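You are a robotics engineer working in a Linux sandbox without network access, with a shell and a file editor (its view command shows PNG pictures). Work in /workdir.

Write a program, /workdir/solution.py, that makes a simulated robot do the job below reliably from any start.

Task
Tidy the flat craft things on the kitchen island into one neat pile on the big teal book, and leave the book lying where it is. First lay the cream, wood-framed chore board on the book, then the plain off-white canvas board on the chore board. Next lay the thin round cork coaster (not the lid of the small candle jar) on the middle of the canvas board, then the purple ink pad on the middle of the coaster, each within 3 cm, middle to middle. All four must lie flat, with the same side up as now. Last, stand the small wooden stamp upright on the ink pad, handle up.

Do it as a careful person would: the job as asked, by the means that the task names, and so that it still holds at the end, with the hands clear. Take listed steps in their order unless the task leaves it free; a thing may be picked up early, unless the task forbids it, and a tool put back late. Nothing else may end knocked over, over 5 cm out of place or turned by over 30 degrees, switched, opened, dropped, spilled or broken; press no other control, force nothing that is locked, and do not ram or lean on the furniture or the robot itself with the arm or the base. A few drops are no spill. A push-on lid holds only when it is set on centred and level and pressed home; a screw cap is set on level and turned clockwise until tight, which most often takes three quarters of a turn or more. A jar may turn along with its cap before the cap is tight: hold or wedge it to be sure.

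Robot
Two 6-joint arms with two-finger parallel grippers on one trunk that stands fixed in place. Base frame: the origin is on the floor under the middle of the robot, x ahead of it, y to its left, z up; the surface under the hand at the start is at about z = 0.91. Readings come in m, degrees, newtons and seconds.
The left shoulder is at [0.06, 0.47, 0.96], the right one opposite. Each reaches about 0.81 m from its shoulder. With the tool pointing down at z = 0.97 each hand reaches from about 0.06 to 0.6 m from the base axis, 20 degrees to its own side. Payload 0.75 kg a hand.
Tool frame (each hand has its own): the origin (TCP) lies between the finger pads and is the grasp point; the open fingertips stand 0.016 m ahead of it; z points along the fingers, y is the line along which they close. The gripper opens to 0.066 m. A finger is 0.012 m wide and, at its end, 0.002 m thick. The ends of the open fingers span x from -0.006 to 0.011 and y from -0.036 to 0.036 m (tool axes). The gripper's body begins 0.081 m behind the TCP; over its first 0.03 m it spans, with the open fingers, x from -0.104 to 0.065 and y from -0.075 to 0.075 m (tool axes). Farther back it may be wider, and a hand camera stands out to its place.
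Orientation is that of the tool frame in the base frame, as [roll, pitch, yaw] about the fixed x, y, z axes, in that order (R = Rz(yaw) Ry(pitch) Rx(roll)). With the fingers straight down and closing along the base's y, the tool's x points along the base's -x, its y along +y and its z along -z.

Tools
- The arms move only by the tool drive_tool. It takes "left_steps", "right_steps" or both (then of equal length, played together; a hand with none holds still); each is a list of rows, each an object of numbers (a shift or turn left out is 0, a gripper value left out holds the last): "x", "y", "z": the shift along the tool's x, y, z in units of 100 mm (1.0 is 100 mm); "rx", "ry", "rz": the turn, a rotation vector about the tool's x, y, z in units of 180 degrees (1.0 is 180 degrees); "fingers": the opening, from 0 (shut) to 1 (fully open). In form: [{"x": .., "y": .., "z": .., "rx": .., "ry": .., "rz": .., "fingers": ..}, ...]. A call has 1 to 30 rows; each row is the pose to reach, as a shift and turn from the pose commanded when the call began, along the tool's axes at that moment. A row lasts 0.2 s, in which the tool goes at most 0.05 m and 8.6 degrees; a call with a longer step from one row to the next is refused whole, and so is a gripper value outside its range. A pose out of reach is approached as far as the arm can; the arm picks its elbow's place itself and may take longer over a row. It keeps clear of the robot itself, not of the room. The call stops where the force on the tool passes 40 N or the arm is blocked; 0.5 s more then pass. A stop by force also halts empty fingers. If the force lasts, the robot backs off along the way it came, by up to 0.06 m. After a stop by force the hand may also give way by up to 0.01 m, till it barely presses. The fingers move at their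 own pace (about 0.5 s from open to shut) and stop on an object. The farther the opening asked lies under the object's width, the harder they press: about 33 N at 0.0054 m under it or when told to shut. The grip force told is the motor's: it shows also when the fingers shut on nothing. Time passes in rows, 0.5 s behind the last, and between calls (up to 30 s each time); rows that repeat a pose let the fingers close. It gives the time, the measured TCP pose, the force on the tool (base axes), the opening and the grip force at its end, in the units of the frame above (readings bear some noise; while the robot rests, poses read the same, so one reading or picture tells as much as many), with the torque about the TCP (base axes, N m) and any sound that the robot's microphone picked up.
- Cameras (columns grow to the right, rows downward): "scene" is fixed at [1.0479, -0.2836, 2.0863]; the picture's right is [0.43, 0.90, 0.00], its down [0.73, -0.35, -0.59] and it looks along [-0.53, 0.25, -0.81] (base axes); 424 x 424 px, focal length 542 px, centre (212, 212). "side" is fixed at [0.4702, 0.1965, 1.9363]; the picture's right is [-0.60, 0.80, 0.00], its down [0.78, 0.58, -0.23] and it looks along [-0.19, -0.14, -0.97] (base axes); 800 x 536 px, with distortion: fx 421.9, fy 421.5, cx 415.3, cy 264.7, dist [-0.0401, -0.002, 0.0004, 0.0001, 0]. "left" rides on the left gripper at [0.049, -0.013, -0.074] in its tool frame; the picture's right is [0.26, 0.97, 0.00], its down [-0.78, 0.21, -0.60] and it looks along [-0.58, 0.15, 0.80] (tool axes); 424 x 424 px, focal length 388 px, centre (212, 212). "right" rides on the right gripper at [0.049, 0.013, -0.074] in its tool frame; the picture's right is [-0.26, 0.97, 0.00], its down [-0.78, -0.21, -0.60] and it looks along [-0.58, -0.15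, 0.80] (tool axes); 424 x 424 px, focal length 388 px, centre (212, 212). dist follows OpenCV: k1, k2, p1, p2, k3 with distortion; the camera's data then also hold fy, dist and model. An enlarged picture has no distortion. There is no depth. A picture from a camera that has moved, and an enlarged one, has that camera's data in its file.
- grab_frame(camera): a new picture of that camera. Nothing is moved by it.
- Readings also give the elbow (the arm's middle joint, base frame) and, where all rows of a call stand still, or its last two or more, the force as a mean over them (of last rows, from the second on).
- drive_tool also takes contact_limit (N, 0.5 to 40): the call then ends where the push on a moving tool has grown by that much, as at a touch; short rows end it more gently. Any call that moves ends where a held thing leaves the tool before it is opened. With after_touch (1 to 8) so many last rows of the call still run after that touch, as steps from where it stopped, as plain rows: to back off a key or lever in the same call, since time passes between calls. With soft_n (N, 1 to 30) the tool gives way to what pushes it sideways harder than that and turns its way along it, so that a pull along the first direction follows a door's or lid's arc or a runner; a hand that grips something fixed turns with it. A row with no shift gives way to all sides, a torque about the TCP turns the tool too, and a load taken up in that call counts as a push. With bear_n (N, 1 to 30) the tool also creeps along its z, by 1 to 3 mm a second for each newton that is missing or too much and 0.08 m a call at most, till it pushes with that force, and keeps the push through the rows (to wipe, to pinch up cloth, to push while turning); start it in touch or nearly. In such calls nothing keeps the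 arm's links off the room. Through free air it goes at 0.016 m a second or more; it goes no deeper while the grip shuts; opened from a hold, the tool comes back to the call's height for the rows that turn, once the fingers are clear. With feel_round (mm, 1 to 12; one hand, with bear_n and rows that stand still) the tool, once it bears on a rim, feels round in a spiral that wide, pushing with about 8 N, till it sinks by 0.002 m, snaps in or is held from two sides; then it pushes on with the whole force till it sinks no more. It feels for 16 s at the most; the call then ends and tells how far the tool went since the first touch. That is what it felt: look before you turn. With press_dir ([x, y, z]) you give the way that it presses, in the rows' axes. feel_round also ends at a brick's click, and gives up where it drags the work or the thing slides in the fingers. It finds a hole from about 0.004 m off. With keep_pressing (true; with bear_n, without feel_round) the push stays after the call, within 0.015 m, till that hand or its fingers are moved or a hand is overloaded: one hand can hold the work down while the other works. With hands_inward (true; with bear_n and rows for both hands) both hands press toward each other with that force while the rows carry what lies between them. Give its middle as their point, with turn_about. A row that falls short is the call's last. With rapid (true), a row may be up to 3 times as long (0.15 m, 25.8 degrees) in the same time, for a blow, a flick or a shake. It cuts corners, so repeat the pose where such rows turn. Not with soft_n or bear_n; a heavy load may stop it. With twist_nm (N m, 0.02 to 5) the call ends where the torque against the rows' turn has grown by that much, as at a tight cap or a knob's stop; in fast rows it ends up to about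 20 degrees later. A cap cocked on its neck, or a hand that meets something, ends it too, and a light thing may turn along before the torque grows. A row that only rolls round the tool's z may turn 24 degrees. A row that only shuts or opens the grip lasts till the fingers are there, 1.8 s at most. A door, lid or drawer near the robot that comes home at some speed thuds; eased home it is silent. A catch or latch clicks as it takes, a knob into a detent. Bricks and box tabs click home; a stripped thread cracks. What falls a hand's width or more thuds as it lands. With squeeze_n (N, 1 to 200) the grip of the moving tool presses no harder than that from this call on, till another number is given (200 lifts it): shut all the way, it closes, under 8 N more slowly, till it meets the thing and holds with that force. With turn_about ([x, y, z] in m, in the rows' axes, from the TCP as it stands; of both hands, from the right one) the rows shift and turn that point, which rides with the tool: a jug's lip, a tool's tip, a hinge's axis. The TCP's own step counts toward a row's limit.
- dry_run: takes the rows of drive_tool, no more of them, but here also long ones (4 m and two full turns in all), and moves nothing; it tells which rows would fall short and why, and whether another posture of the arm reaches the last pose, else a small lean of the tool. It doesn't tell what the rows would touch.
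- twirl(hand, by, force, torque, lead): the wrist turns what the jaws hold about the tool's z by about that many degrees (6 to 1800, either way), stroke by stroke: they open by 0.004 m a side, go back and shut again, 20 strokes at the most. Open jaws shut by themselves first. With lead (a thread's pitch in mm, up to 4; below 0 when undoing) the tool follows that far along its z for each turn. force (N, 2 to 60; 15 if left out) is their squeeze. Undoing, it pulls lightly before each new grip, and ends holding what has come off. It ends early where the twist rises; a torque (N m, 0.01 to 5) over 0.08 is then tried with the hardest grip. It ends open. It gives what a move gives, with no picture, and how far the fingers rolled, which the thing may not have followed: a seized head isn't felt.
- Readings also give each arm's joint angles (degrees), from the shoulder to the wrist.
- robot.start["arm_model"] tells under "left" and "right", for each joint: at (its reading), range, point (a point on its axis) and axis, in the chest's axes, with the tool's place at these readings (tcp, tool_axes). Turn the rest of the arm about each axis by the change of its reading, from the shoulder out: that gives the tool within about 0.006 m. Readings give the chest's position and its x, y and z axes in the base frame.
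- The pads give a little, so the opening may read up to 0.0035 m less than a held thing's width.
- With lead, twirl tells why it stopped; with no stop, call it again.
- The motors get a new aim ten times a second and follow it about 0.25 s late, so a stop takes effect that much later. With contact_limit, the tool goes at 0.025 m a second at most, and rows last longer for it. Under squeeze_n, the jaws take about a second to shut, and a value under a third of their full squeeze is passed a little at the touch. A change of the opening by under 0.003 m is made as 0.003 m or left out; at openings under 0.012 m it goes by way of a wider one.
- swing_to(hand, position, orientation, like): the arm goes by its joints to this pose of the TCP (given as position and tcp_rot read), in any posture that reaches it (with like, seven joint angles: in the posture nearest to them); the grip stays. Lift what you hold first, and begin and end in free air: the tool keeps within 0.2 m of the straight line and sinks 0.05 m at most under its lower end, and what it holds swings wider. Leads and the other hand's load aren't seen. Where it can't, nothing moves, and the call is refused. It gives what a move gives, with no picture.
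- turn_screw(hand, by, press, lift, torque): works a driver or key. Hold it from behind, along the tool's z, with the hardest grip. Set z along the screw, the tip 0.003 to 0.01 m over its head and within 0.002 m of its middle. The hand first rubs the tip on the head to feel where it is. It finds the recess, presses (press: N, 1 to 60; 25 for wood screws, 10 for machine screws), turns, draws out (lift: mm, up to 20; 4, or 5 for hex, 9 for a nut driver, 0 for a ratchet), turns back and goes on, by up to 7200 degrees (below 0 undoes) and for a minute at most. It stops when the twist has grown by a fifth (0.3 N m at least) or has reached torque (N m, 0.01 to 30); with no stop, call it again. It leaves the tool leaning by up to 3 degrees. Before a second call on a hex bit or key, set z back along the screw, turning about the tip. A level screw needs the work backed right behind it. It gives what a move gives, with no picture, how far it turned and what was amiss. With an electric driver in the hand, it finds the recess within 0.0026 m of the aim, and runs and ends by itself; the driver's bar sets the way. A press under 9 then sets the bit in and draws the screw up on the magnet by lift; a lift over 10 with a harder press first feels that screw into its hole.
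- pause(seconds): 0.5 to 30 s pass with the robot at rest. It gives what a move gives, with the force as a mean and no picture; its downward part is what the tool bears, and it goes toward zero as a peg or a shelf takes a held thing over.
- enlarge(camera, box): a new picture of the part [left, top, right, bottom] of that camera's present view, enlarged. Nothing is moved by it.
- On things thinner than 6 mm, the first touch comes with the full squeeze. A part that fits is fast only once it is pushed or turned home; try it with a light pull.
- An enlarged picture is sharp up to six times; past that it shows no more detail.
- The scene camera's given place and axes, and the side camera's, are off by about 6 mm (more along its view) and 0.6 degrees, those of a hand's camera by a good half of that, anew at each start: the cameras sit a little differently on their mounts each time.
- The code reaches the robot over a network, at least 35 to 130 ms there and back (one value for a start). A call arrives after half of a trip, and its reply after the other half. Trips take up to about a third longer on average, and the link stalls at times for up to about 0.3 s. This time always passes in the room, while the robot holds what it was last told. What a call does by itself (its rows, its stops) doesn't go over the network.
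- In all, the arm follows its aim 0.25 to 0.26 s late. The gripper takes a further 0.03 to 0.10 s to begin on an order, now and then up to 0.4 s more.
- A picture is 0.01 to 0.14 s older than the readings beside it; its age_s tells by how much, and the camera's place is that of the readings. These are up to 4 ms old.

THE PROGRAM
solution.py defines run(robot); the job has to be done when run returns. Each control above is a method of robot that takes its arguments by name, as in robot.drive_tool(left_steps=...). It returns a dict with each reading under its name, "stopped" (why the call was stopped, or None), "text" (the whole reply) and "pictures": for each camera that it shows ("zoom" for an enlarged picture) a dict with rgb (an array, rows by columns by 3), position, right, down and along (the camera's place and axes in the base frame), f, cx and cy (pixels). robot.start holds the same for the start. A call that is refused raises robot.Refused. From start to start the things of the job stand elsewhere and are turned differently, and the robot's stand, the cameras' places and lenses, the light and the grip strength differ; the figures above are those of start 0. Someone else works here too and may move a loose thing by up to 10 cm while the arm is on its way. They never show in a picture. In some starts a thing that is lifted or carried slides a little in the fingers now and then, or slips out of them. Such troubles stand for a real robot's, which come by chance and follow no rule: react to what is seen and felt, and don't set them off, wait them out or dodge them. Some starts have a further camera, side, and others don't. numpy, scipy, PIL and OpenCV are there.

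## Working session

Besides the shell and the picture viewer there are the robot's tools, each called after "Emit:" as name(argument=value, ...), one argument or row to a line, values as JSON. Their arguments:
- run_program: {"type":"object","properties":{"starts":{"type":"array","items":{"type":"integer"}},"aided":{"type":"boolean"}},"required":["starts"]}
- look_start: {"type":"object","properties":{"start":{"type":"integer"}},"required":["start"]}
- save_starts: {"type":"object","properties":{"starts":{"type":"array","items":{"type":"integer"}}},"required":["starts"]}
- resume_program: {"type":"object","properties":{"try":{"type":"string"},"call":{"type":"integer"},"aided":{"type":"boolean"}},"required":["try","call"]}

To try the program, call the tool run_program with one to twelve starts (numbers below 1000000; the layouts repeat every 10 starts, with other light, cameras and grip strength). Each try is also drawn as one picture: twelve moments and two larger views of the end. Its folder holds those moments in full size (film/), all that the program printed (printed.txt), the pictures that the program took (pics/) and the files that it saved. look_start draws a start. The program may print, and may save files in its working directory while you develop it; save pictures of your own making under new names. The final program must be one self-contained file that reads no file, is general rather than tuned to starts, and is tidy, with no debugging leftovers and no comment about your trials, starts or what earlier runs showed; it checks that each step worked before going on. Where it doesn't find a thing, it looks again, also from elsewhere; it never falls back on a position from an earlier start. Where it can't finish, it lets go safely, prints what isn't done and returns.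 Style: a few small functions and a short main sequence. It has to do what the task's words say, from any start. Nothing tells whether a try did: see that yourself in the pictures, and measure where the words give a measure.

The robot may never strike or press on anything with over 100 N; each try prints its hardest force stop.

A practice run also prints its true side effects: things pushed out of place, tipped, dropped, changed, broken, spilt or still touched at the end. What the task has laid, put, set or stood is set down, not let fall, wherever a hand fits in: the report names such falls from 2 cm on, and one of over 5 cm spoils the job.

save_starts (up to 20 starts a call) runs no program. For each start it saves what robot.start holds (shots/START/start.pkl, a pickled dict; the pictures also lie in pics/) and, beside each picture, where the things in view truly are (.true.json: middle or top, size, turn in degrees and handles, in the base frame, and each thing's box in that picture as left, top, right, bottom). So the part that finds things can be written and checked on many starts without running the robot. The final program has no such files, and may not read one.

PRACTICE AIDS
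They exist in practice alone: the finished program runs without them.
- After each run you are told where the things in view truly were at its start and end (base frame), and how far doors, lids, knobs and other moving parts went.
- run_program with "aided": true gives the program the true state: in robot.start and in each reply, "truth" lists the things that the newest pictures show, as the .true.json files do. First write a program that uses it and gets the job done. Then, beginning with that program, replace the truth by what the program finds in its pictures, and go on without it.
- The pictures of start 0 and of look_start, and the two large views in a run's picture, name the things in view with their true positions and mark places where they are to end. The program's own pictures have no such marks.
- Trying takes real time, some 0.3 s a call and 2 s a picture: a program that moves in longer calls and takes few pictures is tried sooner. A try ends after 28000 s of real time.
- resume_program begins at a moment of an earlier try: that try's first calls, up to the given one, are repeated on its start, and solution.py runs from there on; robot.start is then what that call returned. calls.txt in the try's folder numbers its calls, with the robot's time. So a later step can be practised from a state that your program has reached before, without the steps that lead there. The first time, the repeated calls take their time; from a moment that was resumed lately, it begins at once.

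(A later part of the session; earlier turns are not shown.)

```bash
cd /workdir; ls; ls dev; cat build.sh; wc -l dev/p*.py; cat dev/p1_core.py
```

```text
build.sh
dev
pics
runs
shots
solution.py
start0
aid.py
aid2.py
ba.py
camerr.py
common.py
exp1.py
exp2.py
exp2b.py
exp3.py
exp3b.py
exp4.py
exp5.py
exp6.py
jl.py
lagfit.py
lagfit2.py
lib.py
lib0.py
loc.py
mkcache.py
mkexp.sh
mkmatch.py
o.png
o1.py
old
p1_core.py
p2_calib.py
p3_things.py
p4_see.py
p4b_bench.py
p5_plan.py
p6_act.py
replay.txt
scenes0.png
scenes10.png
seen.py
sheet.py
show.py
summ.py
t_cal.py
t_glob.py
t_plan.py
t_re.py
t_see.py
wrap.py
#!/bin/bash
# build.sh [final]
cd /workdir; P="dev/p1_core.py dev/p2_calib.py dev/p3_things.py dev/p4_see.py dev/p4b_bench.py dev/p5_plan.py dev/p6_act.py"
if [ "$1" = final ]; then cat $P | grep -vE '^\s*note(_[a-z]+)?\(' > solution.py; else cat $P dev/aid.py dev/aid2.py dev/wrap.py > solution.py; fi
python3 -m pyflakes solution.py 2>/dev/null | head; python3 -c "import solution"
  322 dev/p1_core.py
   68 dev/p2_calib.py
  115 dev/p3_things.py
  114 dev/p4_see.py
  130 dev/p4b_bench.py
  285 dev/p5_plan.py
  194 dev/p6_act.py
 1228 total
import heapq
import itertools
import math
from contextlib import suppress
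from functools import partial
from random import random

import cv2
import numpy as np
from scipy.optimize import least_squares, linprog
from scipy.spatial.transform import Rotation

TOP = 0.91              # height of the island's top
SAFE = 1.05             # a hand above this height passes over all that stands on it
TIP = 0.016             # from the TCP to the fingertips
FINGER = 0.011          # from there to their lower corner
OPEN = 0.066            # the gripper's widest opening
EMPTY = 0.0012          # the opening under which it holds nothing
UP = np.array([0.0, 0.0, 1.0])


class Trouble(Exception):
    """A step could not be done as planned."""


# ---------------------------------------------------------------- geometry

def rot_y(a):
    c, s = math.cos(a), math.sin(a)
    return np.array([[c, 0, s], [0, 1, 0], [-s, 0, c]])


def rot_z(a):
    c, s = math.cos(a), math.sin(a)
    return np.array([[c, -s, 0], [s, c, 0], [0, 0, 1]])


def turn(vector):
    return cv2.Rodrigues(np.array(vector, float))[0]


def turn_of(matrix):
    return Rotation.from_matrix(matrix).as_rotvec()


def pose(position, axes=np.eye(3)):
    out = np.eye(4)
    out[:3, :3], out[:3, 3] = axes, position
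    return out


def shifted(frame, by):
    return pose(frame[:3, 3] + by, frame[:3, :3])


def nudged(frame, change):
    """The frame turned about its own origin by change[:3] and shifted by change[3:]."""
    return pose(frame[:3, 3] + change[3:], turn(change[:3]) @ frame[:3, :3])


def apply(frame, points):
    return np.asarray(points) @ frame[:3, :3].T + frame[:3, 3]


def wrap(angle, period=2 * math.pi):
    return (angle + period / 2) % period - period / 2


def heading(angle):
    return np.array([math.cos(angle), math.sin(angle), 0.0])


def tool_axes(yaw, dip, roll=0.0):
    """Fingers along yaw and dip below the level; at roll 0 they close along a level line."""
    return rot_z(yaw) @ rot_y(math.pi / 2 + dip) @ rot_z(roll)


def tip_pose(point, axes):
    """The tool's pose that puts the middle of the fingertips at the point."""
    return pose(point - TIP * axes[:, 2], axes)


def line(start, end, step=0.025):
    """Evenly spaced poses after start, up to and including end."""
    shift, twist = end[:3, 3] - start[:3, 3], turn_of(end[:3, :3] @ start[:3, :3].T)
    count = max(1, math.ceil(np.linalg.norm(shift) / step), math.ceil(np.linalg.norm(twist) / (4 * step)))
    return [nudged(start, np.r_[twist, shift] * k / count) for k in range(1, count + 1)]


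def route(poses, step=0.025):
    return [p for a, b in zip(poses, poses[1:]) for p in line(a, b, step)]


# ---------------------------------------------------------------- arms

def hand_hull(opening):
    """Points all over the hand and wrist, but for the fingers' ends, in the tool frame."""
    half = opening / 2
    blocks = [((-0.012, 0.02), (half, half + 0.016), (-0.02, -0.02)),         # fingers
              ((-0.018, 0.03), (half, half + 0.024), (-0.04, -0.04)),
              ((-0.022, 0.038), (half, half + 0.034), (-0.075, -0.06)),
              ((-0.03, 0.025), (0, 0.075), (-0.12, -0.081)),                  # rail
              ((-0.112, -0.05), (0, 0.025), (-0.135, -0.078)),                # cameras
              ((0.045, 0.065), (0, 0.025), (-0.092, -0.07)),
              ((-0.04, 0.04), (0, 0.04), (-0.24, -0.15))]                     # wrist
    side = np.array([point for block in blocks for point in itertools.product(
        *(np.linspace(low, high, 1 + math.ceil((high - low) / 0.022)) for low, high in block))])
    return np.r_[side, side * [1, -1, 1]]


class Arm:
    """One arm, steered by the true pose of its tool despite joint offsets, sag and friction."""

    JOINTS = [0, 1, 3, 4, 5, 6]
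    UPPER, FORE, HAND = np.array([0.06, 0.0, 0.3]), 0.3, 0.2
    SAG = np.radians([0, 3.0, 1.0, 3.5, 2.6, 0])                # per metre of the hand's lever
    FRICTION = np.radians([0.22, 0.5, 0.58, 0.3, 0.35, 0.24])
    HULL = np.r_[hand_hull(OPEN), [(0, -OPEN / 2, TIP), (0, OPEN / 2, TIP)]]

    def __init__(self, robot, side):
        model = robot.start["arm_model"][side]
        self.robot, self.side = robot, side
        self.inward = -1 if side == "left" else 1
        self.mirror = np.array([self.inward, 1, 1, self.inward, 1, self.inward])
        self.shoulder = np.add(model["point"][1], robot.start["chest position"])
        self.limits = np.radians(model["range"])[self.JOINTS]
        self.offset = np.zeros(6)           # true joint angles less the read ones
        self.mount = np.eye(4)              # the hand camera's true pose in its given one
        self.read(robot.start)
        self.forget_aim()

    def forward(self, q):
        a = q * self.mirror
        upper = rot_z(a[0]) @ rot_y(a[1])
        fore = upper @ rot_y(a[2])
        axes = fore @ rot_z(a[3]) @ rot_y(a[4]) @ rot_z(a[5])
        return pose(self.shoulder + upper @ self.UPPER + self.FORE * fore[:, 2] + self.HAND * axes[:, 2], axes)

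    def postures(self, frame):
        """The joint angles, with the wrist bent either way, that truly reach this pose."""
        x, y, z = frame[:3, 3] - self.HAND * frame[:3, 2] - self.shoulder
        upper, span = math.hypot(*self.UPPER), math.hypot(x, y, z)
        bend = (span ** 2 - upper ** 2 - self.FORE ** 2) / (2 * upper * self.FORE)
        if abs(bend) > 0.95:
            return []
        bend, crook = math.acos(bend), math.atan2(self.UPPER[0], self.UPPER[2])
        lean = math.acos(z / span) - math.atan2(self.FORE * math.sin(bend), upper + self.FORE * math.cos(bend))
        waist = math.atan2(y, x)
        w = (rot_z(waist) @ rot_y(lean + bend)).T @ frame[:3, :3]
        a = np.array([waist, lean - crook, bend + crook,
                      math.atan2(w[1, 2], w[0, 2]), math.acos(np.clip(w[2, 2], -1, 1)), math.atan2(w[2, 1], -w[2, 0])])
        flipped = a * [1, 1, 1, 1, -1, 1] + [0, 0, 0, math.pi, 0, math.pi]
        both = [wrap(b * self.mirror - self.offset) for b in (a, flipped)]
        return [q for q in both if np.all((q > self.limits[:, 0] + 0.05) & (q < self.limits[:, 1] - 0.05))]

    def track(self, poses, q):
        """The joint angles along the poses, starting near q; None where the arm can't follow."""
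        out = []
        for frame in poses:
            near = [p for p in self.postures(frame) if np.abs(p - q).max() < 0.6]
            if not near:
                return None
            q = near[0]
            out.append(q)
        return out

    def true_pose(self, q):
        return self.forward(q + self.offset)

    @property
    def tool(self):
        return self.true_pose(self.q)

    def slack(self, q):
        """How far gravity keeps each joint from its aim, and how much farther friction can."""
        heights = np.array([apply(self.forward(p), (0, 0, -0.1))[2] for p in (q, *(q + 0.01 * np.eye(6)))])
        lever = (heights[0] - heights[1:]) / 0.01
        return self.SAG * lever, self.FRICTION + self.SAG * np.abs(lever) * [0, 0.33, 0, 0, 0, 0]

    def aim_for(self, goal):
        """The command that brings the joints from the last goal to this one."""
        sag, friction = self.slack(goal)
        self.drag = np.clip(self.drag + 4 * (goal - self.goal), -friction, friction)
        self.goal = goal
        return goal - sag + self.drag

    def forget_aim(self):
        self.goal, self.drag = self.q, np.zeros(6)
        self.aim = self.aim_for(self.q)

    def read(self, reply):
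        self.q = np.radians(reply[self.side + "_joint angles"])[self.JOINTS]
        self.width = reply[self.side + "_grip_width"]

    def drive(self, aims, opening=None):
        """Command these joint angles one after the other; opening is one width, or a first and a last."""
        frames = route([self.forward(q) for q in (self.aim, *aims)], 0.036)
        openings = np.linspace(*opening, len(frames)) if np.ndim(opening) else [opening] * len(frames)
        base = self.forward(self.aim)
        for first in range(0, len(frames), 30):
            part = frames[first:first + 30]
            steps = [tool_row(base, frame, width) for frame, width in zip(part, openings[first:])]
            reply = self.robot.drive_tool(**{self.side + "_steps": steps})
            self.read(reply)
            if reply["stopped"]:
                self.forget_aim()
                raise Trouble(f"the {self.side} arm was stopped: {reply['stopped']}")
            base = part[-1]
        self.aim = aims[-1]

    def move(self, *poses, step=0.025, opening=None):
        """Take the tool through the poses along straight lines."""
        goals = self.track(route([self.true_pose(self.goal), *poses], step), self.goal)
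        if goals is None:
            raise Trouble(f"the {self.side} arm can't follow its path")
        self.drive([self.aim_for(goal) for goal in goals], opening)

    def settle(self, within=0.0015, tries=4):
        """Work off what friction and sag have left of the last move."""
        for _ in range(tries):
            if np.linalg.norm((self.tool - self.true_pose(self.goal))[:3, 3]) < within:
                return
            (sag, friction), miss = self.slack(self.goal), self.goal - self.q
            way, off = np.sign(miss), np.abs(miss) > 0.0015
            drag = way * np.maximum(way * (self.aim + sag - self.q), 0.7 * friction)
            self.drag = np.where(off, drag, self.drag)
            self.drive([np.where(off, self.goal - sag + drag, self.aim)] * 2)

    def grip(self, opening):
        self.drive([self.aim] * 2, opening)

    def lowest(self, q):
        return apply(self.true_pose(q), self.HULL)[:, 2].min()

    def raised(self, q, height):
        """The joint angles with the shoulder leant back until the whole hand is above that height."""
        while self.lowest(q) < height and q[1] > self.limits[1, 0] + 0.2:
            q = q - [0, 0.02, 0, 0, 0, 0]
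        return q

    def lean(self, q, opening=None):
        """Turn the shoulder alone, to these joint angles."""
        if abs(q[1] - self.goal[1]) > 0.001 or opening is not None:
            self.drive([self.aim_for(p) for p in np.linspace(self.goal, q, 2 + int(abs(q[1] - self.goal[1]) / 0.05))[1:]], opening)

    def swing(self, q):
        """Go to these joint angles by the joints, in stages where that is refused."""
        before = self.goal, self.drag
        aim = self.aim_for(q)
        frame = self.forward(aim)
        try:
            self.read(self.robot.swing_to(
                hand=self.side, position=frame[:3, 3].tolist(), like=np.insert(np.degrees(aim), 2, 0).tolist(),
                orientation=Rotation.from_matrix(frame[:3, :3]).as_euler("xyz", degrees=True).tolist()))
            self.aim = aim
        except self.robot.Refused as refusal:
            self.goal, self.drag = before
            if np.abs(q - self.goal).max() < 0.4:
                raise Trouble(f"the {self.side} arm can't swing there: {refusal}") from refusal
            self.swing((q + self.goal) / 2)
            self.swing(q)

    def travel(self, q, opening=None):
        """Go to these joint angles, passing over everything on the island."""
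        if np.abs(q - self.goal).max() > 0.001:
            for height in np.arange(SAFE + 0.005, SAFE + 0.3, 0.02):
                start, end = self.raised(self.goal, height), self.raised(q, height)
                if min(map(self.lowest, np.linspace(start, end, 15))) > SAFE:
                    break
            self.lean(start)
            self.swing(end)
        self.lean(q, opening)

    def park(self):
        """Go up and aside, out of the cameras' and the other arm's way."""
        self.travel(self.postures(pose([0.25, -0.5 * self.inward, 1.17], tool_axes(0, math.pi / 2)))[0])


def tool_row(base, frame, opening):
    step = np.linalg.inv(base) @ frame
    row = dict(zip(("x", "y", "z", "rx", "ry", "rz"), np.r_[step[:3, 3] * 10, turn_of(step[:3, :3]) / math.pi].tolist()))
    return row if opening is None else dict(row, fingers=float(opening / OPEN))


# ---------------------------------------------------------------- cameras

class View:
    """A picture and the pose of the camera that took it."""

    def __init__(self, picture, mount=np.eye(4), granite=None):
        axes = Rotation.from_matrix(np.array([picture[k] for k in ("right", "down", "along")]).T).as_matrix()
        self.given = pose(picture["position"], axes)
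        self.frame = self.given @ mount
        self.rgb, self.focal, self.granite = picture["rgb"], picture["f"], granite
        self.centre = np.array([picture["cx"], picture["cy"]])

    def project(self, points, frame=None):
        frame = self.frame if frame is None else frame
        local = (points - frame[:3, 3]) @ frame[:3, :3]
        return self.focal * local[..., :2] / np.maximum(local[..., 2:], 1e-3) + self.centre

    def ground(self, pixels, height, frame=None):
        """Where the rays through the pixels meet the level at this height."""
        frame = self.frame if frame is None else frame
        rays = np.c_[(pixels - self.centre) / self.focal, np.ones(len(pixels))] @ frame[:3, :3].T
        return frame[:3, 3] + rays * (height - frame[2, 3]) / rays[:, 2:]

    def sample(self, image, points):
        """What an image of this view shows at a grid of points; 0 outside the picture."""
        pixels = np.clip(self.project(points) - 0.5, -9, 2000).astype(np.float32)
        return cv2.remap(image.astype(np.float32), pixels, None, cv2.INTER_LINEAR)

    def tints(self):
        """For each pixel, how much more red than blue and how much more purple than green it is."""
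        red, green, blue = np.log(cv2.GaussianBlur(self.rgb.astype(np.float32), (0, 0), 0.8) + 3).transpose(2, 0, 1)
        return np.dstack([red - blue, red + blue - 2 * green])


def level_grid(low, high, height, cell):
    xs, ys = (np.arange(a, b, cell) for a, b in zip(low, high))
    return np.stack(np.broadcast_arrays(xs[:, None], ys[None, :], height), axis=-1)
```

```bash
cd /workdir; cat dev/p2_calib.py dev/p3_things.py
```

```text
# ---------------------------------------------------------------- calibration

def speckles(view, things=()):
    """Features of the granite pattern as seen from above: their places and descriptors."""
    cell = 0.001
    grid = level_grid((0.24, -0.45), (0.9, 0.5), TOP, cell)
    grey = view.sample(view.rgb.mean(-1), grid)
    pattern = cv2.GaussianBlur(grey, (0, 0), 1.2) / (cv2.GaussianBlur(grey, (0, 0), 10) + 10)
    usable = np.uint8((grey > 0) & (np.linalg.norm(grid - view.frame[:3, 3], axis=-1) < 3 * (view.frame[2, 3] - TOP)))
    for thing in things:
        cv2.fillConvexPoly(usable, np.int32((thing.outline(0.015) - grid[0, 0])[:, 1::-1] / cell), 0)
    image = np.clip(350 * pattern - 200, 0, 255).astype(np.uint8)
    keys, descriptors = cv2.SIFT_create(contrastThreshold=0.02).detectAndCompute(image, cv2.erode(usable, np.ones((17, 17))))
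    if not keys:
        return np.zeros((0, 3)), np.zeros((0, 128), np.float32)
    return grid[0, 0] + np.array([(key.pt[1] * cell, key.pt[0] * cell, 0) for key in keys]), descriptors


def chart_speckles(views, middles, things):
    """The speckles of the bare granite, each from the view whose middle is nearest."""
    parts = []
    for k, view in enumerate(views):
        places, descriptors = speckles(view, things)
        own = np.linalg.norm(places[:, None] - middles, axis=-1).argmin(axis=1) == k
        parts.append((places[own], descriptors[own]))
    return [np.concatenate(each) for each in zip(*parts)]


def match_speckles(view, chart):
    """Pairs of a place in the chart and the pixel of the view that shows it."""
    (places, descriptors), (seen, described) = chart, speckles(view)
    if min(len(seen), len(places)) < 20:
        return None
    near = (np.linalg.norm(seen[:, None, :2] - places[None, :, :2], axis=-1) < 0.09).astype(np.uint8)
    pairs = np.array([(m[0].queryIdx, m[0].trainIdx) for m in cv2.BFMatcher().knnMatch(described, descriptors, 2, mask=near)
                      if len(m) == 2 and m[0].distance < 0.8 * m[1].distance])
    if len(pairs) < 20:
        return None
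    places, pixels = places[pairs[:, 1]], view.project(seen[pairs[:, 0]])
    good = cv2.findHomography(places[:, :2] * 1000, pixels, cv2.RANSAC, 2.0)[1].ravel() > 0
    if good.sum() < 20:
        return None
    keep = np.flatnonzero(good)[np.linspace(0, good.sum() - 1, min(80, good.sum())).astype(int)]
    return places[keep], pixels[keep]


def calibrate(scene, arms, sightings):
    """Fit joint offsets and camera mounts so that all cameras agree on the granite pattern.

    Returns the scene camera's correction; scene is the view whose given pose made the chart."""
    camera_spread = np.array([0.006, 0.006, 0.006, 0.004, 0.004, 0.007])
    spread = np.r_[camera_spread, np.tile(np.r_[0.02, 0.01, 0.01, 0.05, 0.05, 0.05, 0.7 * camera_spread], len(arms))]
    part = {arm: slice(6 + 12 * k, 18 + 12 * k) for k, arm in enumerate(arms)}

    def misses(x):
        x, out = x * spread, [x]
        for arm, q, view, places, pixels in sightings:
            offset, mount = np.split(x[part[arm]], 2)
            camera = arm.forward(q + offset) @ np.linalg.inv(arm.forward(q)) @ view.given @ nudged(np.eye(4), mount)
            points = scene.ground(scene.project(places, scene.given), TOP, scene.given @ nudged(np.eye(4), x[:6]))
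            out.append(0.2 * (view.project(points, camera) - pixels).ravel())
        return np.concatenate(out)

    x = least_squares(misses, np.zeros(len(spread))).x * spread
    for arm in arms:
        arm.offset, arm.mount = x[part[arm]][:6], nudged(np.eye(4), x[part[arm]][6:])
    return nudged(np.eye(4), x[:6])

# ---------------------------------------------------------------- things

SIZES = {                       # length, width and height
    "book": (0.27, 0.17, 0.028),
    "chore board": (0.2, 0.14, 0.006),
    "canvas board": (0.21, 0.148, 0.004),
    "coaster": (0.096, 0.096, 0.006),
    "ink pad": (0.08, 0.056, 0.012),
    "stamp": (0.044, 0.024, 0.058),
    "candle": (0.068, 0.068, 0.068),
}
PILE = ["book", "chore board", "canvas board", "coaster", "ink pad", "stamp"]
KNOB = 0.0105                   # radius of the ball on the stamp's handle


class Thing:
    """A box or a disc; its frame sits in its middle, with x along its length."""

    def __init__(self, name, frame, size=None):
        self.name, self.frame = name, frame
        self.half = np.array(SIZES[name] if size is None else size) / 2
        self.round = name in ("coaster", "candle")
        self.rank = PILE.index(name) if name in PILE else -1

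    def at(self, frame):
        return Thing(self.name, frame, 2 * self.half)

    @property
    def centre(self):
        return self.frame[:3, 3]

    @property
    def yaw(self):
        return math.atan2(self.frame[1, 0], self.frame[0, 0])

    @property
    def tilt(self):
        return math.acos(min(1, self.frame[2, 2]))

    @property
    def top(self):
        return self.centre[2] + self.half[2]

    def rim(self, per_side=12):
        """Points round the top face and their outward normals, in the thing's own frame."""
        if self.round:
            normals = np.array([heading(a) for a in np.linspace(0, 2 * math.pi, 4 * per_side, endpoint=False)])
            return (normals + UP) * self.half, normals
        normals = np.repeat([heading(k * math.pi / 2) for k in range(4)], per_side, axis=0)
        along = np.cross(UP, normals) * np.tile(np.linspace(-1, 1, per_side), 4)[:, None]
        return (normals + along + UP) * self.half, normals

    def parts(self, depth=None):
        """Points round each of the thing's convex parts; with a depth, only down to so far under its top."""
        rim = self.rim()[0]
        if self.name != "stamp":
            return [apply(self.frame, np.r_[rim, rim - (depth or 2 * self.half[2]) * UP])]
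        ring = np.array([heading(a) for a in np.linspace(0, 2 * math.pi, 16)])
        foot, ball = -self.half[2] * UP, (self.half[2] - KNOB) * UP
        block = np.concatenate([rim * (1, 1, 0) + foot + z * UP for z in (0, 0.014)])
        neck = np.concatenate([0.0055 * ring + end for end in (foot, ball)])
        knob = np.concatenate([ball + KNOB * (math.cos(a) * ring + math.sin(a) * UP) for a in np.linspace(-1.5, 1.5, 9)])
        return [apply(self.frame, part) for part in (block, neck, knob)]

    def outline(self, margin=0.0):
        return apply(self.frame, self.rim()[0] * (self.half + [margin, margin, 0]) / self.half)

    def radius(self, yaw):
        """How far it is from the middle to the rim in this direction."""
        if self.round:
            return self.half[0]
        return 1 / np.max(np.abs(heading(yaw - self.yaw)) / self.half)

    def distances(self, points, axes=3):
        """How far the points are outside the thing, or with axes=2 outside its footprint."""
        local = np.abs((points - self.centre) @ self.frame[:3, :3])
        if self.round:
            local[..., :2] = np.hypot(local[..., :1], local[..., 1:2])
        return (local - self.half)[..., :axes].max(-1)

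    def run(self, point, direction):
        """How far it is from a point in the footprint to the rim, going in this direction."""
        return 0.001 * np.sum(self.distances(point + np.outer(np.arange(0, 0.3, 0.001), direction), 2) < 0)

    def gap(self, other):
        """The room between two things as seen from above."""
        return min(self.distances(other.outline(), 2).min(), other.distances(self.outline(), 2).min())

    def covers(self, other):
        return self.rank > other.rank and self.top > other.top and other.distances(self.centre, 2) < 0

    def lying(self, place, below=()):
        """The thing as it comes to lie at this place, on the island and on the things below."""
        level = rot_z(self.yaw)
        under = np.concatenate([self.rim()[0] * (k, k, 0) for k in np.linspace(0, 1, 12)]) @ level.T
        heights = np.full(len(under), TOP)
        for thing in below:
            heights = np.maximum(heights, thing.top * (thing.distances(under + (*place[:2], thing.top), 2) < -0.004))
        height, slope = heights[0], np.zeros(2)
        if height < heights.max():
            # It rests on the plane over all these heights that is lowest at its middle.
            plane = linprog([1, 0, 0], -np.c_[np.ones(len(under)), under[:, :2]], -heights, bounds=(None, None)).x
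            height, slope = plane[0], np.arctan(plane[1:])
        return self.at(pose([*place[:2], height + self.half[2]], turn([slope[1], -slope[0], 0]) @ level))


def supports(thing, others):
    """Those of the others that come below the thing in the pile."""
    return [other for other in others if 0 <= other.rank < thing.rank]


def apart(a, b):
    """The level distance between two points."""
    return math.dist(a[:2], b[:2])
```

```bash
cd /workdir; cat dev/p4_see.py dev/p4b_bench.py
```

```text
# ---------------------------------------------------------------- finding things

TINTS = {                       # lowest and highest tints of a thing's rim, against the granite's, and their blur
    "book": ((-1.6, -1.5), (-0.35, -0.35), 0.1),
    "chore board": ((0.15, -0.25), (0.75, 0.15), 0.06),
    "canvas board": ((-0.25, -0.04), (-0.055, 0.1), 0.025),
    "coaster": ((0.26, -0.25), (0.9, 0.15), 0.08),
    "ink pad": ((-1.0, 0.35), (-0.05, 1.9), 0.08),
    "stamp": ((0.21, -0.22), (0.8, 0.15), 0.06),
    "candle": ((0.3, -0.25), (1.0, 0.2), 0.08),
}
COLOURED = {"book": 0.003, "candle": 0.02}      # how far down from the top that colour goes, if not all the way
WOODEN = {"chore board", "coaster", "stamp", "candle"}
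BEVEL = 0.006                   # how far the island's rounded front stands out beyond the edge that shows


def ramp(values, low, high):
    return np.clip((values - low) / (high - low), 0, 1)


def granite_tint(views):
    """The most common tint on the island in these views of one camera."""
    grid = level_grid((0.33, -0.35), (0.8, 0.35), TOP, 0.005)
    tints = np.concatenate([view.sample(view.tints(), grid).reshape(-1, 2) for view in views])
    return np.median(tints[tints[:, 0] != 0], axis=0)


def likeness(view, thing, others):
    """For each pixel, 1 if it has the colour of the thing's rim, -1 if not, and 0 where there is no telling."""
    tints, (low, high, soft) = view.tints() - view.granite, TINTS[thing.name]
    like = ramp(np.minimum(tints - low, high - tints).min(-1), -soft, soft)
    light = cv2.GaussianBlur(view.rgb.max(-1).astype(np.float32), (0, 0), 0.8)
    colourful = np.maximum(tints[..., 0] + 0.1, np.abs(tints[..., 1]))
    known = np.maximum(ramp(light / np.percentile(light, 90), 0.5, 0.7), ramp(colourful, 0.25, 0.35))
    clear = np.ones(light.shape, np.uint8)
    for other in sorted(others, key=lambda other: other.top):
        misleads = other.covers(thing) or {other.name, thing.name} <= WOODEN
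        corners = np.r_[other.outline(0.004), other.outline(0.004) - 2 * other.half[2] * UP]
        cv2.fillConvexPoly(clear, cv2.convexHull(np.int32(view.project(corners))), int(not misleads))
        if (thing.name, other.name) == ("canvas board", "chore board"):      # cream inside its frame
            cv2.fillConvexPoly(clear, cv2.convexHull(np.int32(view.project(other.outline(-0.012)))), 0)
    return clear * known * (2 * like - 1)


def shadow(view, parts, grid):
    """Which cells of a level grid a thing's parts cover as the camera sees them."""
    mask, cell = np.zeros(grid.shape[:2], np.uint8), grid[1, 0, 0] - grid[0, 0, 0]
    for part in parts:
        cells = (view.ground(view.project(part), grid[0, 0, 2]) - grid[0, 0])[:, 1::-1] / cell
        cv2.fillConvexPoly(mask, cv2.convexHull(np.int32(np.clip(16 * cells, -1e5, 1e5))), 1, shift=4)
    return mask.astype(np.float32)


def band(mask):
    """Weights for the cells just inside the mask's outline; they add up to 1."""
    weights = np.maximum(cv2.GaussianBlur(mask, (0, 0), 1) - cv2.GaussianBlur(mask, (0, 0), 3), 0)
    return weights / (weights.sum() + 1e-6)


def match(view, image, guess, reach, turns, cell):
    """The best fit of the thing's outline to the image, within reach of the guess and over these turns.

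    Its score is the lower of how like the thing it is just inside the outline and how unlike just outside."""
    steps = math.ceil(reach / cell)
    span = np.linalg.norm(guess.half) * (2 if guess.half[2] > 0.02 else 1.1) + (8 + steps) * cell
    grid = level_grid(guess.centre[:2] - span, guess.centre[:2] + span, guess.centre[2], cell)
    shifts = (np.indices((2 * steps + 1,) * 2) - steps) * cell
    like, unlike = view.sample(image, grid), view.sample((1 - np.abs(image)) / 2 - image, grid)
    core, doubt, fits = grid[steps:-steps, steps:-steps], 0.06 * ramp(np.hypot(*shifts), 0.003, 0.03), []
    for angle in [0] if guess.round else np.radians(turns):
        thing = guess.at(nudged(guess.frame, np.r_[angle * UP, 0, 0, 0]))
        inside = cv2.matchTemplate(like, band(shadow(view, thing.parts(COLOURED.get(thing.name)), core)), cv2.TM_CCORR)
        outside = cv2.matchTemplate(unlike, band(1 - shadow(view, thing.parts(), core)), cv2.TM_CCORR)
        _, merit, _, (column, row) = cv2.minMaxLoc(inside + np.minimum(outside, 3 * inside) - doubt)
        fits.append((merit, min(inside[row, column], outside[row, column]), shifted(thing.frame, [*shifts[:, row, column], 0])))
    _, score, frame = max(fits, key=lambda fit: fit[0])
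    return score, guess.at(frame)


def locate(view, guess, others, reach=0.11, turn_by=90, held=False):
    """How well the view shows the thing near the guess, and where. A held thing keeps its height and tilt."""
    image, thing = likeness(view, guess, others), guess
    for reach, turns, cell in ((reach, range(-turn_by, turn_by + 1, 6), 0.003), (0.008, range(-6, 7, 3), 0.002)):
        score, thing = match(view, image, thing, reach, turns, cell)
        thing = thing if held else rested(view, thing, others)
    return score, match(view, image, thing, 0.004, range(-3, 4), 0.001)[1]


def rested(view, thing, others):
    """The thing slid along the line of sight to where it rests on the island or on the pile."""
    pixel, below = view.project(thing.centre[None]), supports(thing, others)
    heights = {TOP, *(support.top for support in below)}
    for height in sorted(heights, reverse=True):
        lying = thing.lying(view.ground(pixel, height + thing.half[2])[0], below)
        if lying.centre[2] - thing.half[2] > height - 0.001:
            break
    return thing.lying(view.ground(pixel, lying.centre[2])[0], below)


def front_edge(views, things):
    """Slope and intercept of the line x(y) along which the granite ends at the dark gap before the robot."""
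    grid = level_grid((0.18, -0.38), (0.42, 0.42), TOP, 0.001)
    rise = 0
    for view in views:
        hidden = (view.sample(np.ones(view.rgb.shape[:2]), grid) < 1) + sum(shadow(view, thing.parts(), grid) for thing in things)
        bare = cv2.dilate(np.float32(hidden), np.ones((9, 9))) == 0
        rise = rise + bare * np.gradient(view.sample(view.rgb @ [1, 0, -0.8], grid), axis=0)
    fits = []
    for slope in np.arange(-0.03, 0.031, 0.003):
        sheared = cv2.warpAffine(rise, np.array([[1, 0, 0], [-slope, 1, -1000 * slope * grid[0, 0, 1]]]), rise.shape[::-1])
        sums = sheared.sum(axis=1)
        fits.append((sums.max(), slope, grid[sums.argmax(), 0, 0] - BEVEL))
    return max(fits)[1:]


class Bench:
    """The robot at the island and what it has seen there."""

    TILES = np.array([(0.45, 0.22, TOP), (0.45, -0.2, TOP), (0.68, 0.15, TOP)])     # middles of the enlarged pictures
    LOOKOUTS = [((0.5, 0.22, 1.08), (-20, 80, 0)), ((0.42, 0.3, 1.1), (-60, 85, 50)),
                ((0.38, 0.25, 1.12), (0, 40, 90)), ((0.48, 0.1, 1.12), (-50, 45, 80))]      # of the left hand
    SURE, LIKELY = 0.25, 0.12       # scores of a thing seen in full, and of one seen in part

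    def __init__(self, robot):
        self.robot = robot
        self.arms = [Arm(robot, side) for side in ("left", "right")]
        self.mount = np.eye(4)      # the scene camera's true pose in its given one
        self.granite, self.things, self.front = {}, {}, None

    def edge(self, y):
        """The x of the island's front at this y."""
        return np.polyval(self.front, y)

    def others(self, name):
        return [thing for thing in self.things.values() if thing.name != name]

    def covered(self, thing):
        return any(other.covers(thing) for other in self.others(thing.name))

    def obstacles(self, name):
        return [Thing("island", pose([self.edge(0) + 0.5, 0, TOP - 0.3]), (1, 2, 0.6)),
                Thing("robot's plate", pose([0, 0, 0.735]), (0.37, 1.2, 0.2)), *self.others(name)]

    def park(self):
        for arm in self.arms:
            arm.park()

    def scene(self):
        return View(self.robot.start["pictures"]["scene"], self.mount)

    def zoom(self, point, radius):
        """An enlarged picture of what the scene camera sees round a point."""
        scene = self.scene()
        size = np.array(scene.rgb.shape[1::-1])
        half = min(size.min() / 2, radius * scene.focal / np.linalg.norm(point - scene.frame[:3, 3]))
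        middle = np.clip(scene.project(point), half, size - half)
        reply = self.robot.enlarge(camera="scene", box=np.r_[middle - half, middle + half].tolist())
        return View(reply["pictures"]["zoom"], self.mount, self.granite.get("scene"))

    def tiles(self):
        return [self.zoom(point, 0.24) for point in self.TILES]

    def close_up(self, thing):
        return self.zoom(thing.centre, np.linalg.norm(thing.half) + 0.09)

    def hand_view(self, arm):
        view = View(self.robot.grab_frame(camera=arm.side)["pictures"][arm.side], arm.mount, self.granite.get(arm.side))
        view.frame = arm.tool @ np.linalg.inv(arm.forward(arm.q)) @ view.frame
        return view

    def lookouts(self, arm):
        """Take the hand round over the island; gives the view and the joint angles at each stop."""
        stops, side = [], -arm.inward
        for (x, y, z), (yaw, dip, roll) in self.LOOKOUTS:
            frame = pose([x, side * y, z], tool_axes(*np.radians([side * yaw, dip, side * roll])))
            arm.travel(min(arm.postures(frame), key=lambda q: np.abs(q - arm.q).sum()))
            arm.read(self.robot.pause(seconds=0.5))
            stops.append((self.hand_view(arm), arm.q))
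        arm.park()
        return stops

    def survey(self):
        """Find the things, calibrate the arms and cameras on the granite, and find the island's front edge."""
        self.park()
        self.granite["scene"] = granite_tint(self.tiles())
        tiles = self.tiles()
        for name in SIZES:
            self.search(name, tiles)
        chart, sightings = chart_speckles(tiles, self.TILES, self.things.values()), []
        for arm in self.arms:
            stops = self.lookouts(arm)
            self.granite[arm.side] = granite_tint([view for view, _ in stops])
            found = [(arm, q, view, *pairs) for view, q in stops if (pairs := match_speckles(view, chart))]
            note('speckles', arm.side, [len(each[3]) for each in found])
            if len(found) < 2:
                raise Trouble(f"the {arm.side} hand's camera can't make out the island")
            sightings += found
        self.mount = calibrate(tiles[0], self.arms, sightings)
        self.refresh()
        self.front = front_edge(self.tiles()[:2], self.things.values())
        note_survey(self)

    def check(self, guess):
        """Look closely for a thing near the guess, and keep its place if it is there."""
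        score, thing = locate(self.close_up(guess), guess, self.others(guess.name))
        note_seen('check', score, thing)
        if score > self.SURE:
            self.things[thing.name] = thing
        return score > self.SURE

    def search(self, name, views):
        """Look for a thing all over these views, and closely at the likeliest places."""
        anywhere = Thing(name, np.eye(4)).lying((0.5, 0.03))
        fits = sorted((locate(view, anywhere, self.others(name), reach=0.45) for view in views), key=lambda fit: -fit[0])
        return any(self.check(thing) for score, thing in fits if score > self.LIKELY)

    def refresh(self):
        """With the arms parked, look for each thing where it was, and failing that all over the island."""
        self.park()
        for name in reversed(SIZES):
            known = self.things.get(name)
            if not (known and (self.check(known) or self.covered(known))):
                self.things.pop(name, None)
                self.search(name, self.tiles())
        for name in PILE:
            if name in self.things:
                self.things[name] = rested(self.scene(), self.things[name], self.others(name))

    def find(self, name):
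        """The thing; the hands' cameras look for what the scene camera hasn't shown."""
        for arm in self.arms:
            if name not in self.things:
                self.search(name, [view for view, _ in self.lookouts(arm)])
        if name not in self.things:
            raise Trouble(f"the {name} is not to be found")
        return self.things[name]

    def glance(self, guess, arm=None, reach=0.11, held=False):
        """Where a thing is with a hand at it, by the scene camera or this arm's; the guess where it doesn't show."""
        view = self.hand_view(arm) if arm else self.close_up(guess)
        score, thing = locate(view, guess, self.others(guess.name), reach, 18, held)
        note_seen('glance ' + ('hand' if arm else 'scene') + ' held' * held, score, thing, guess)
        return thing if score > self.LIKELY else guess
```

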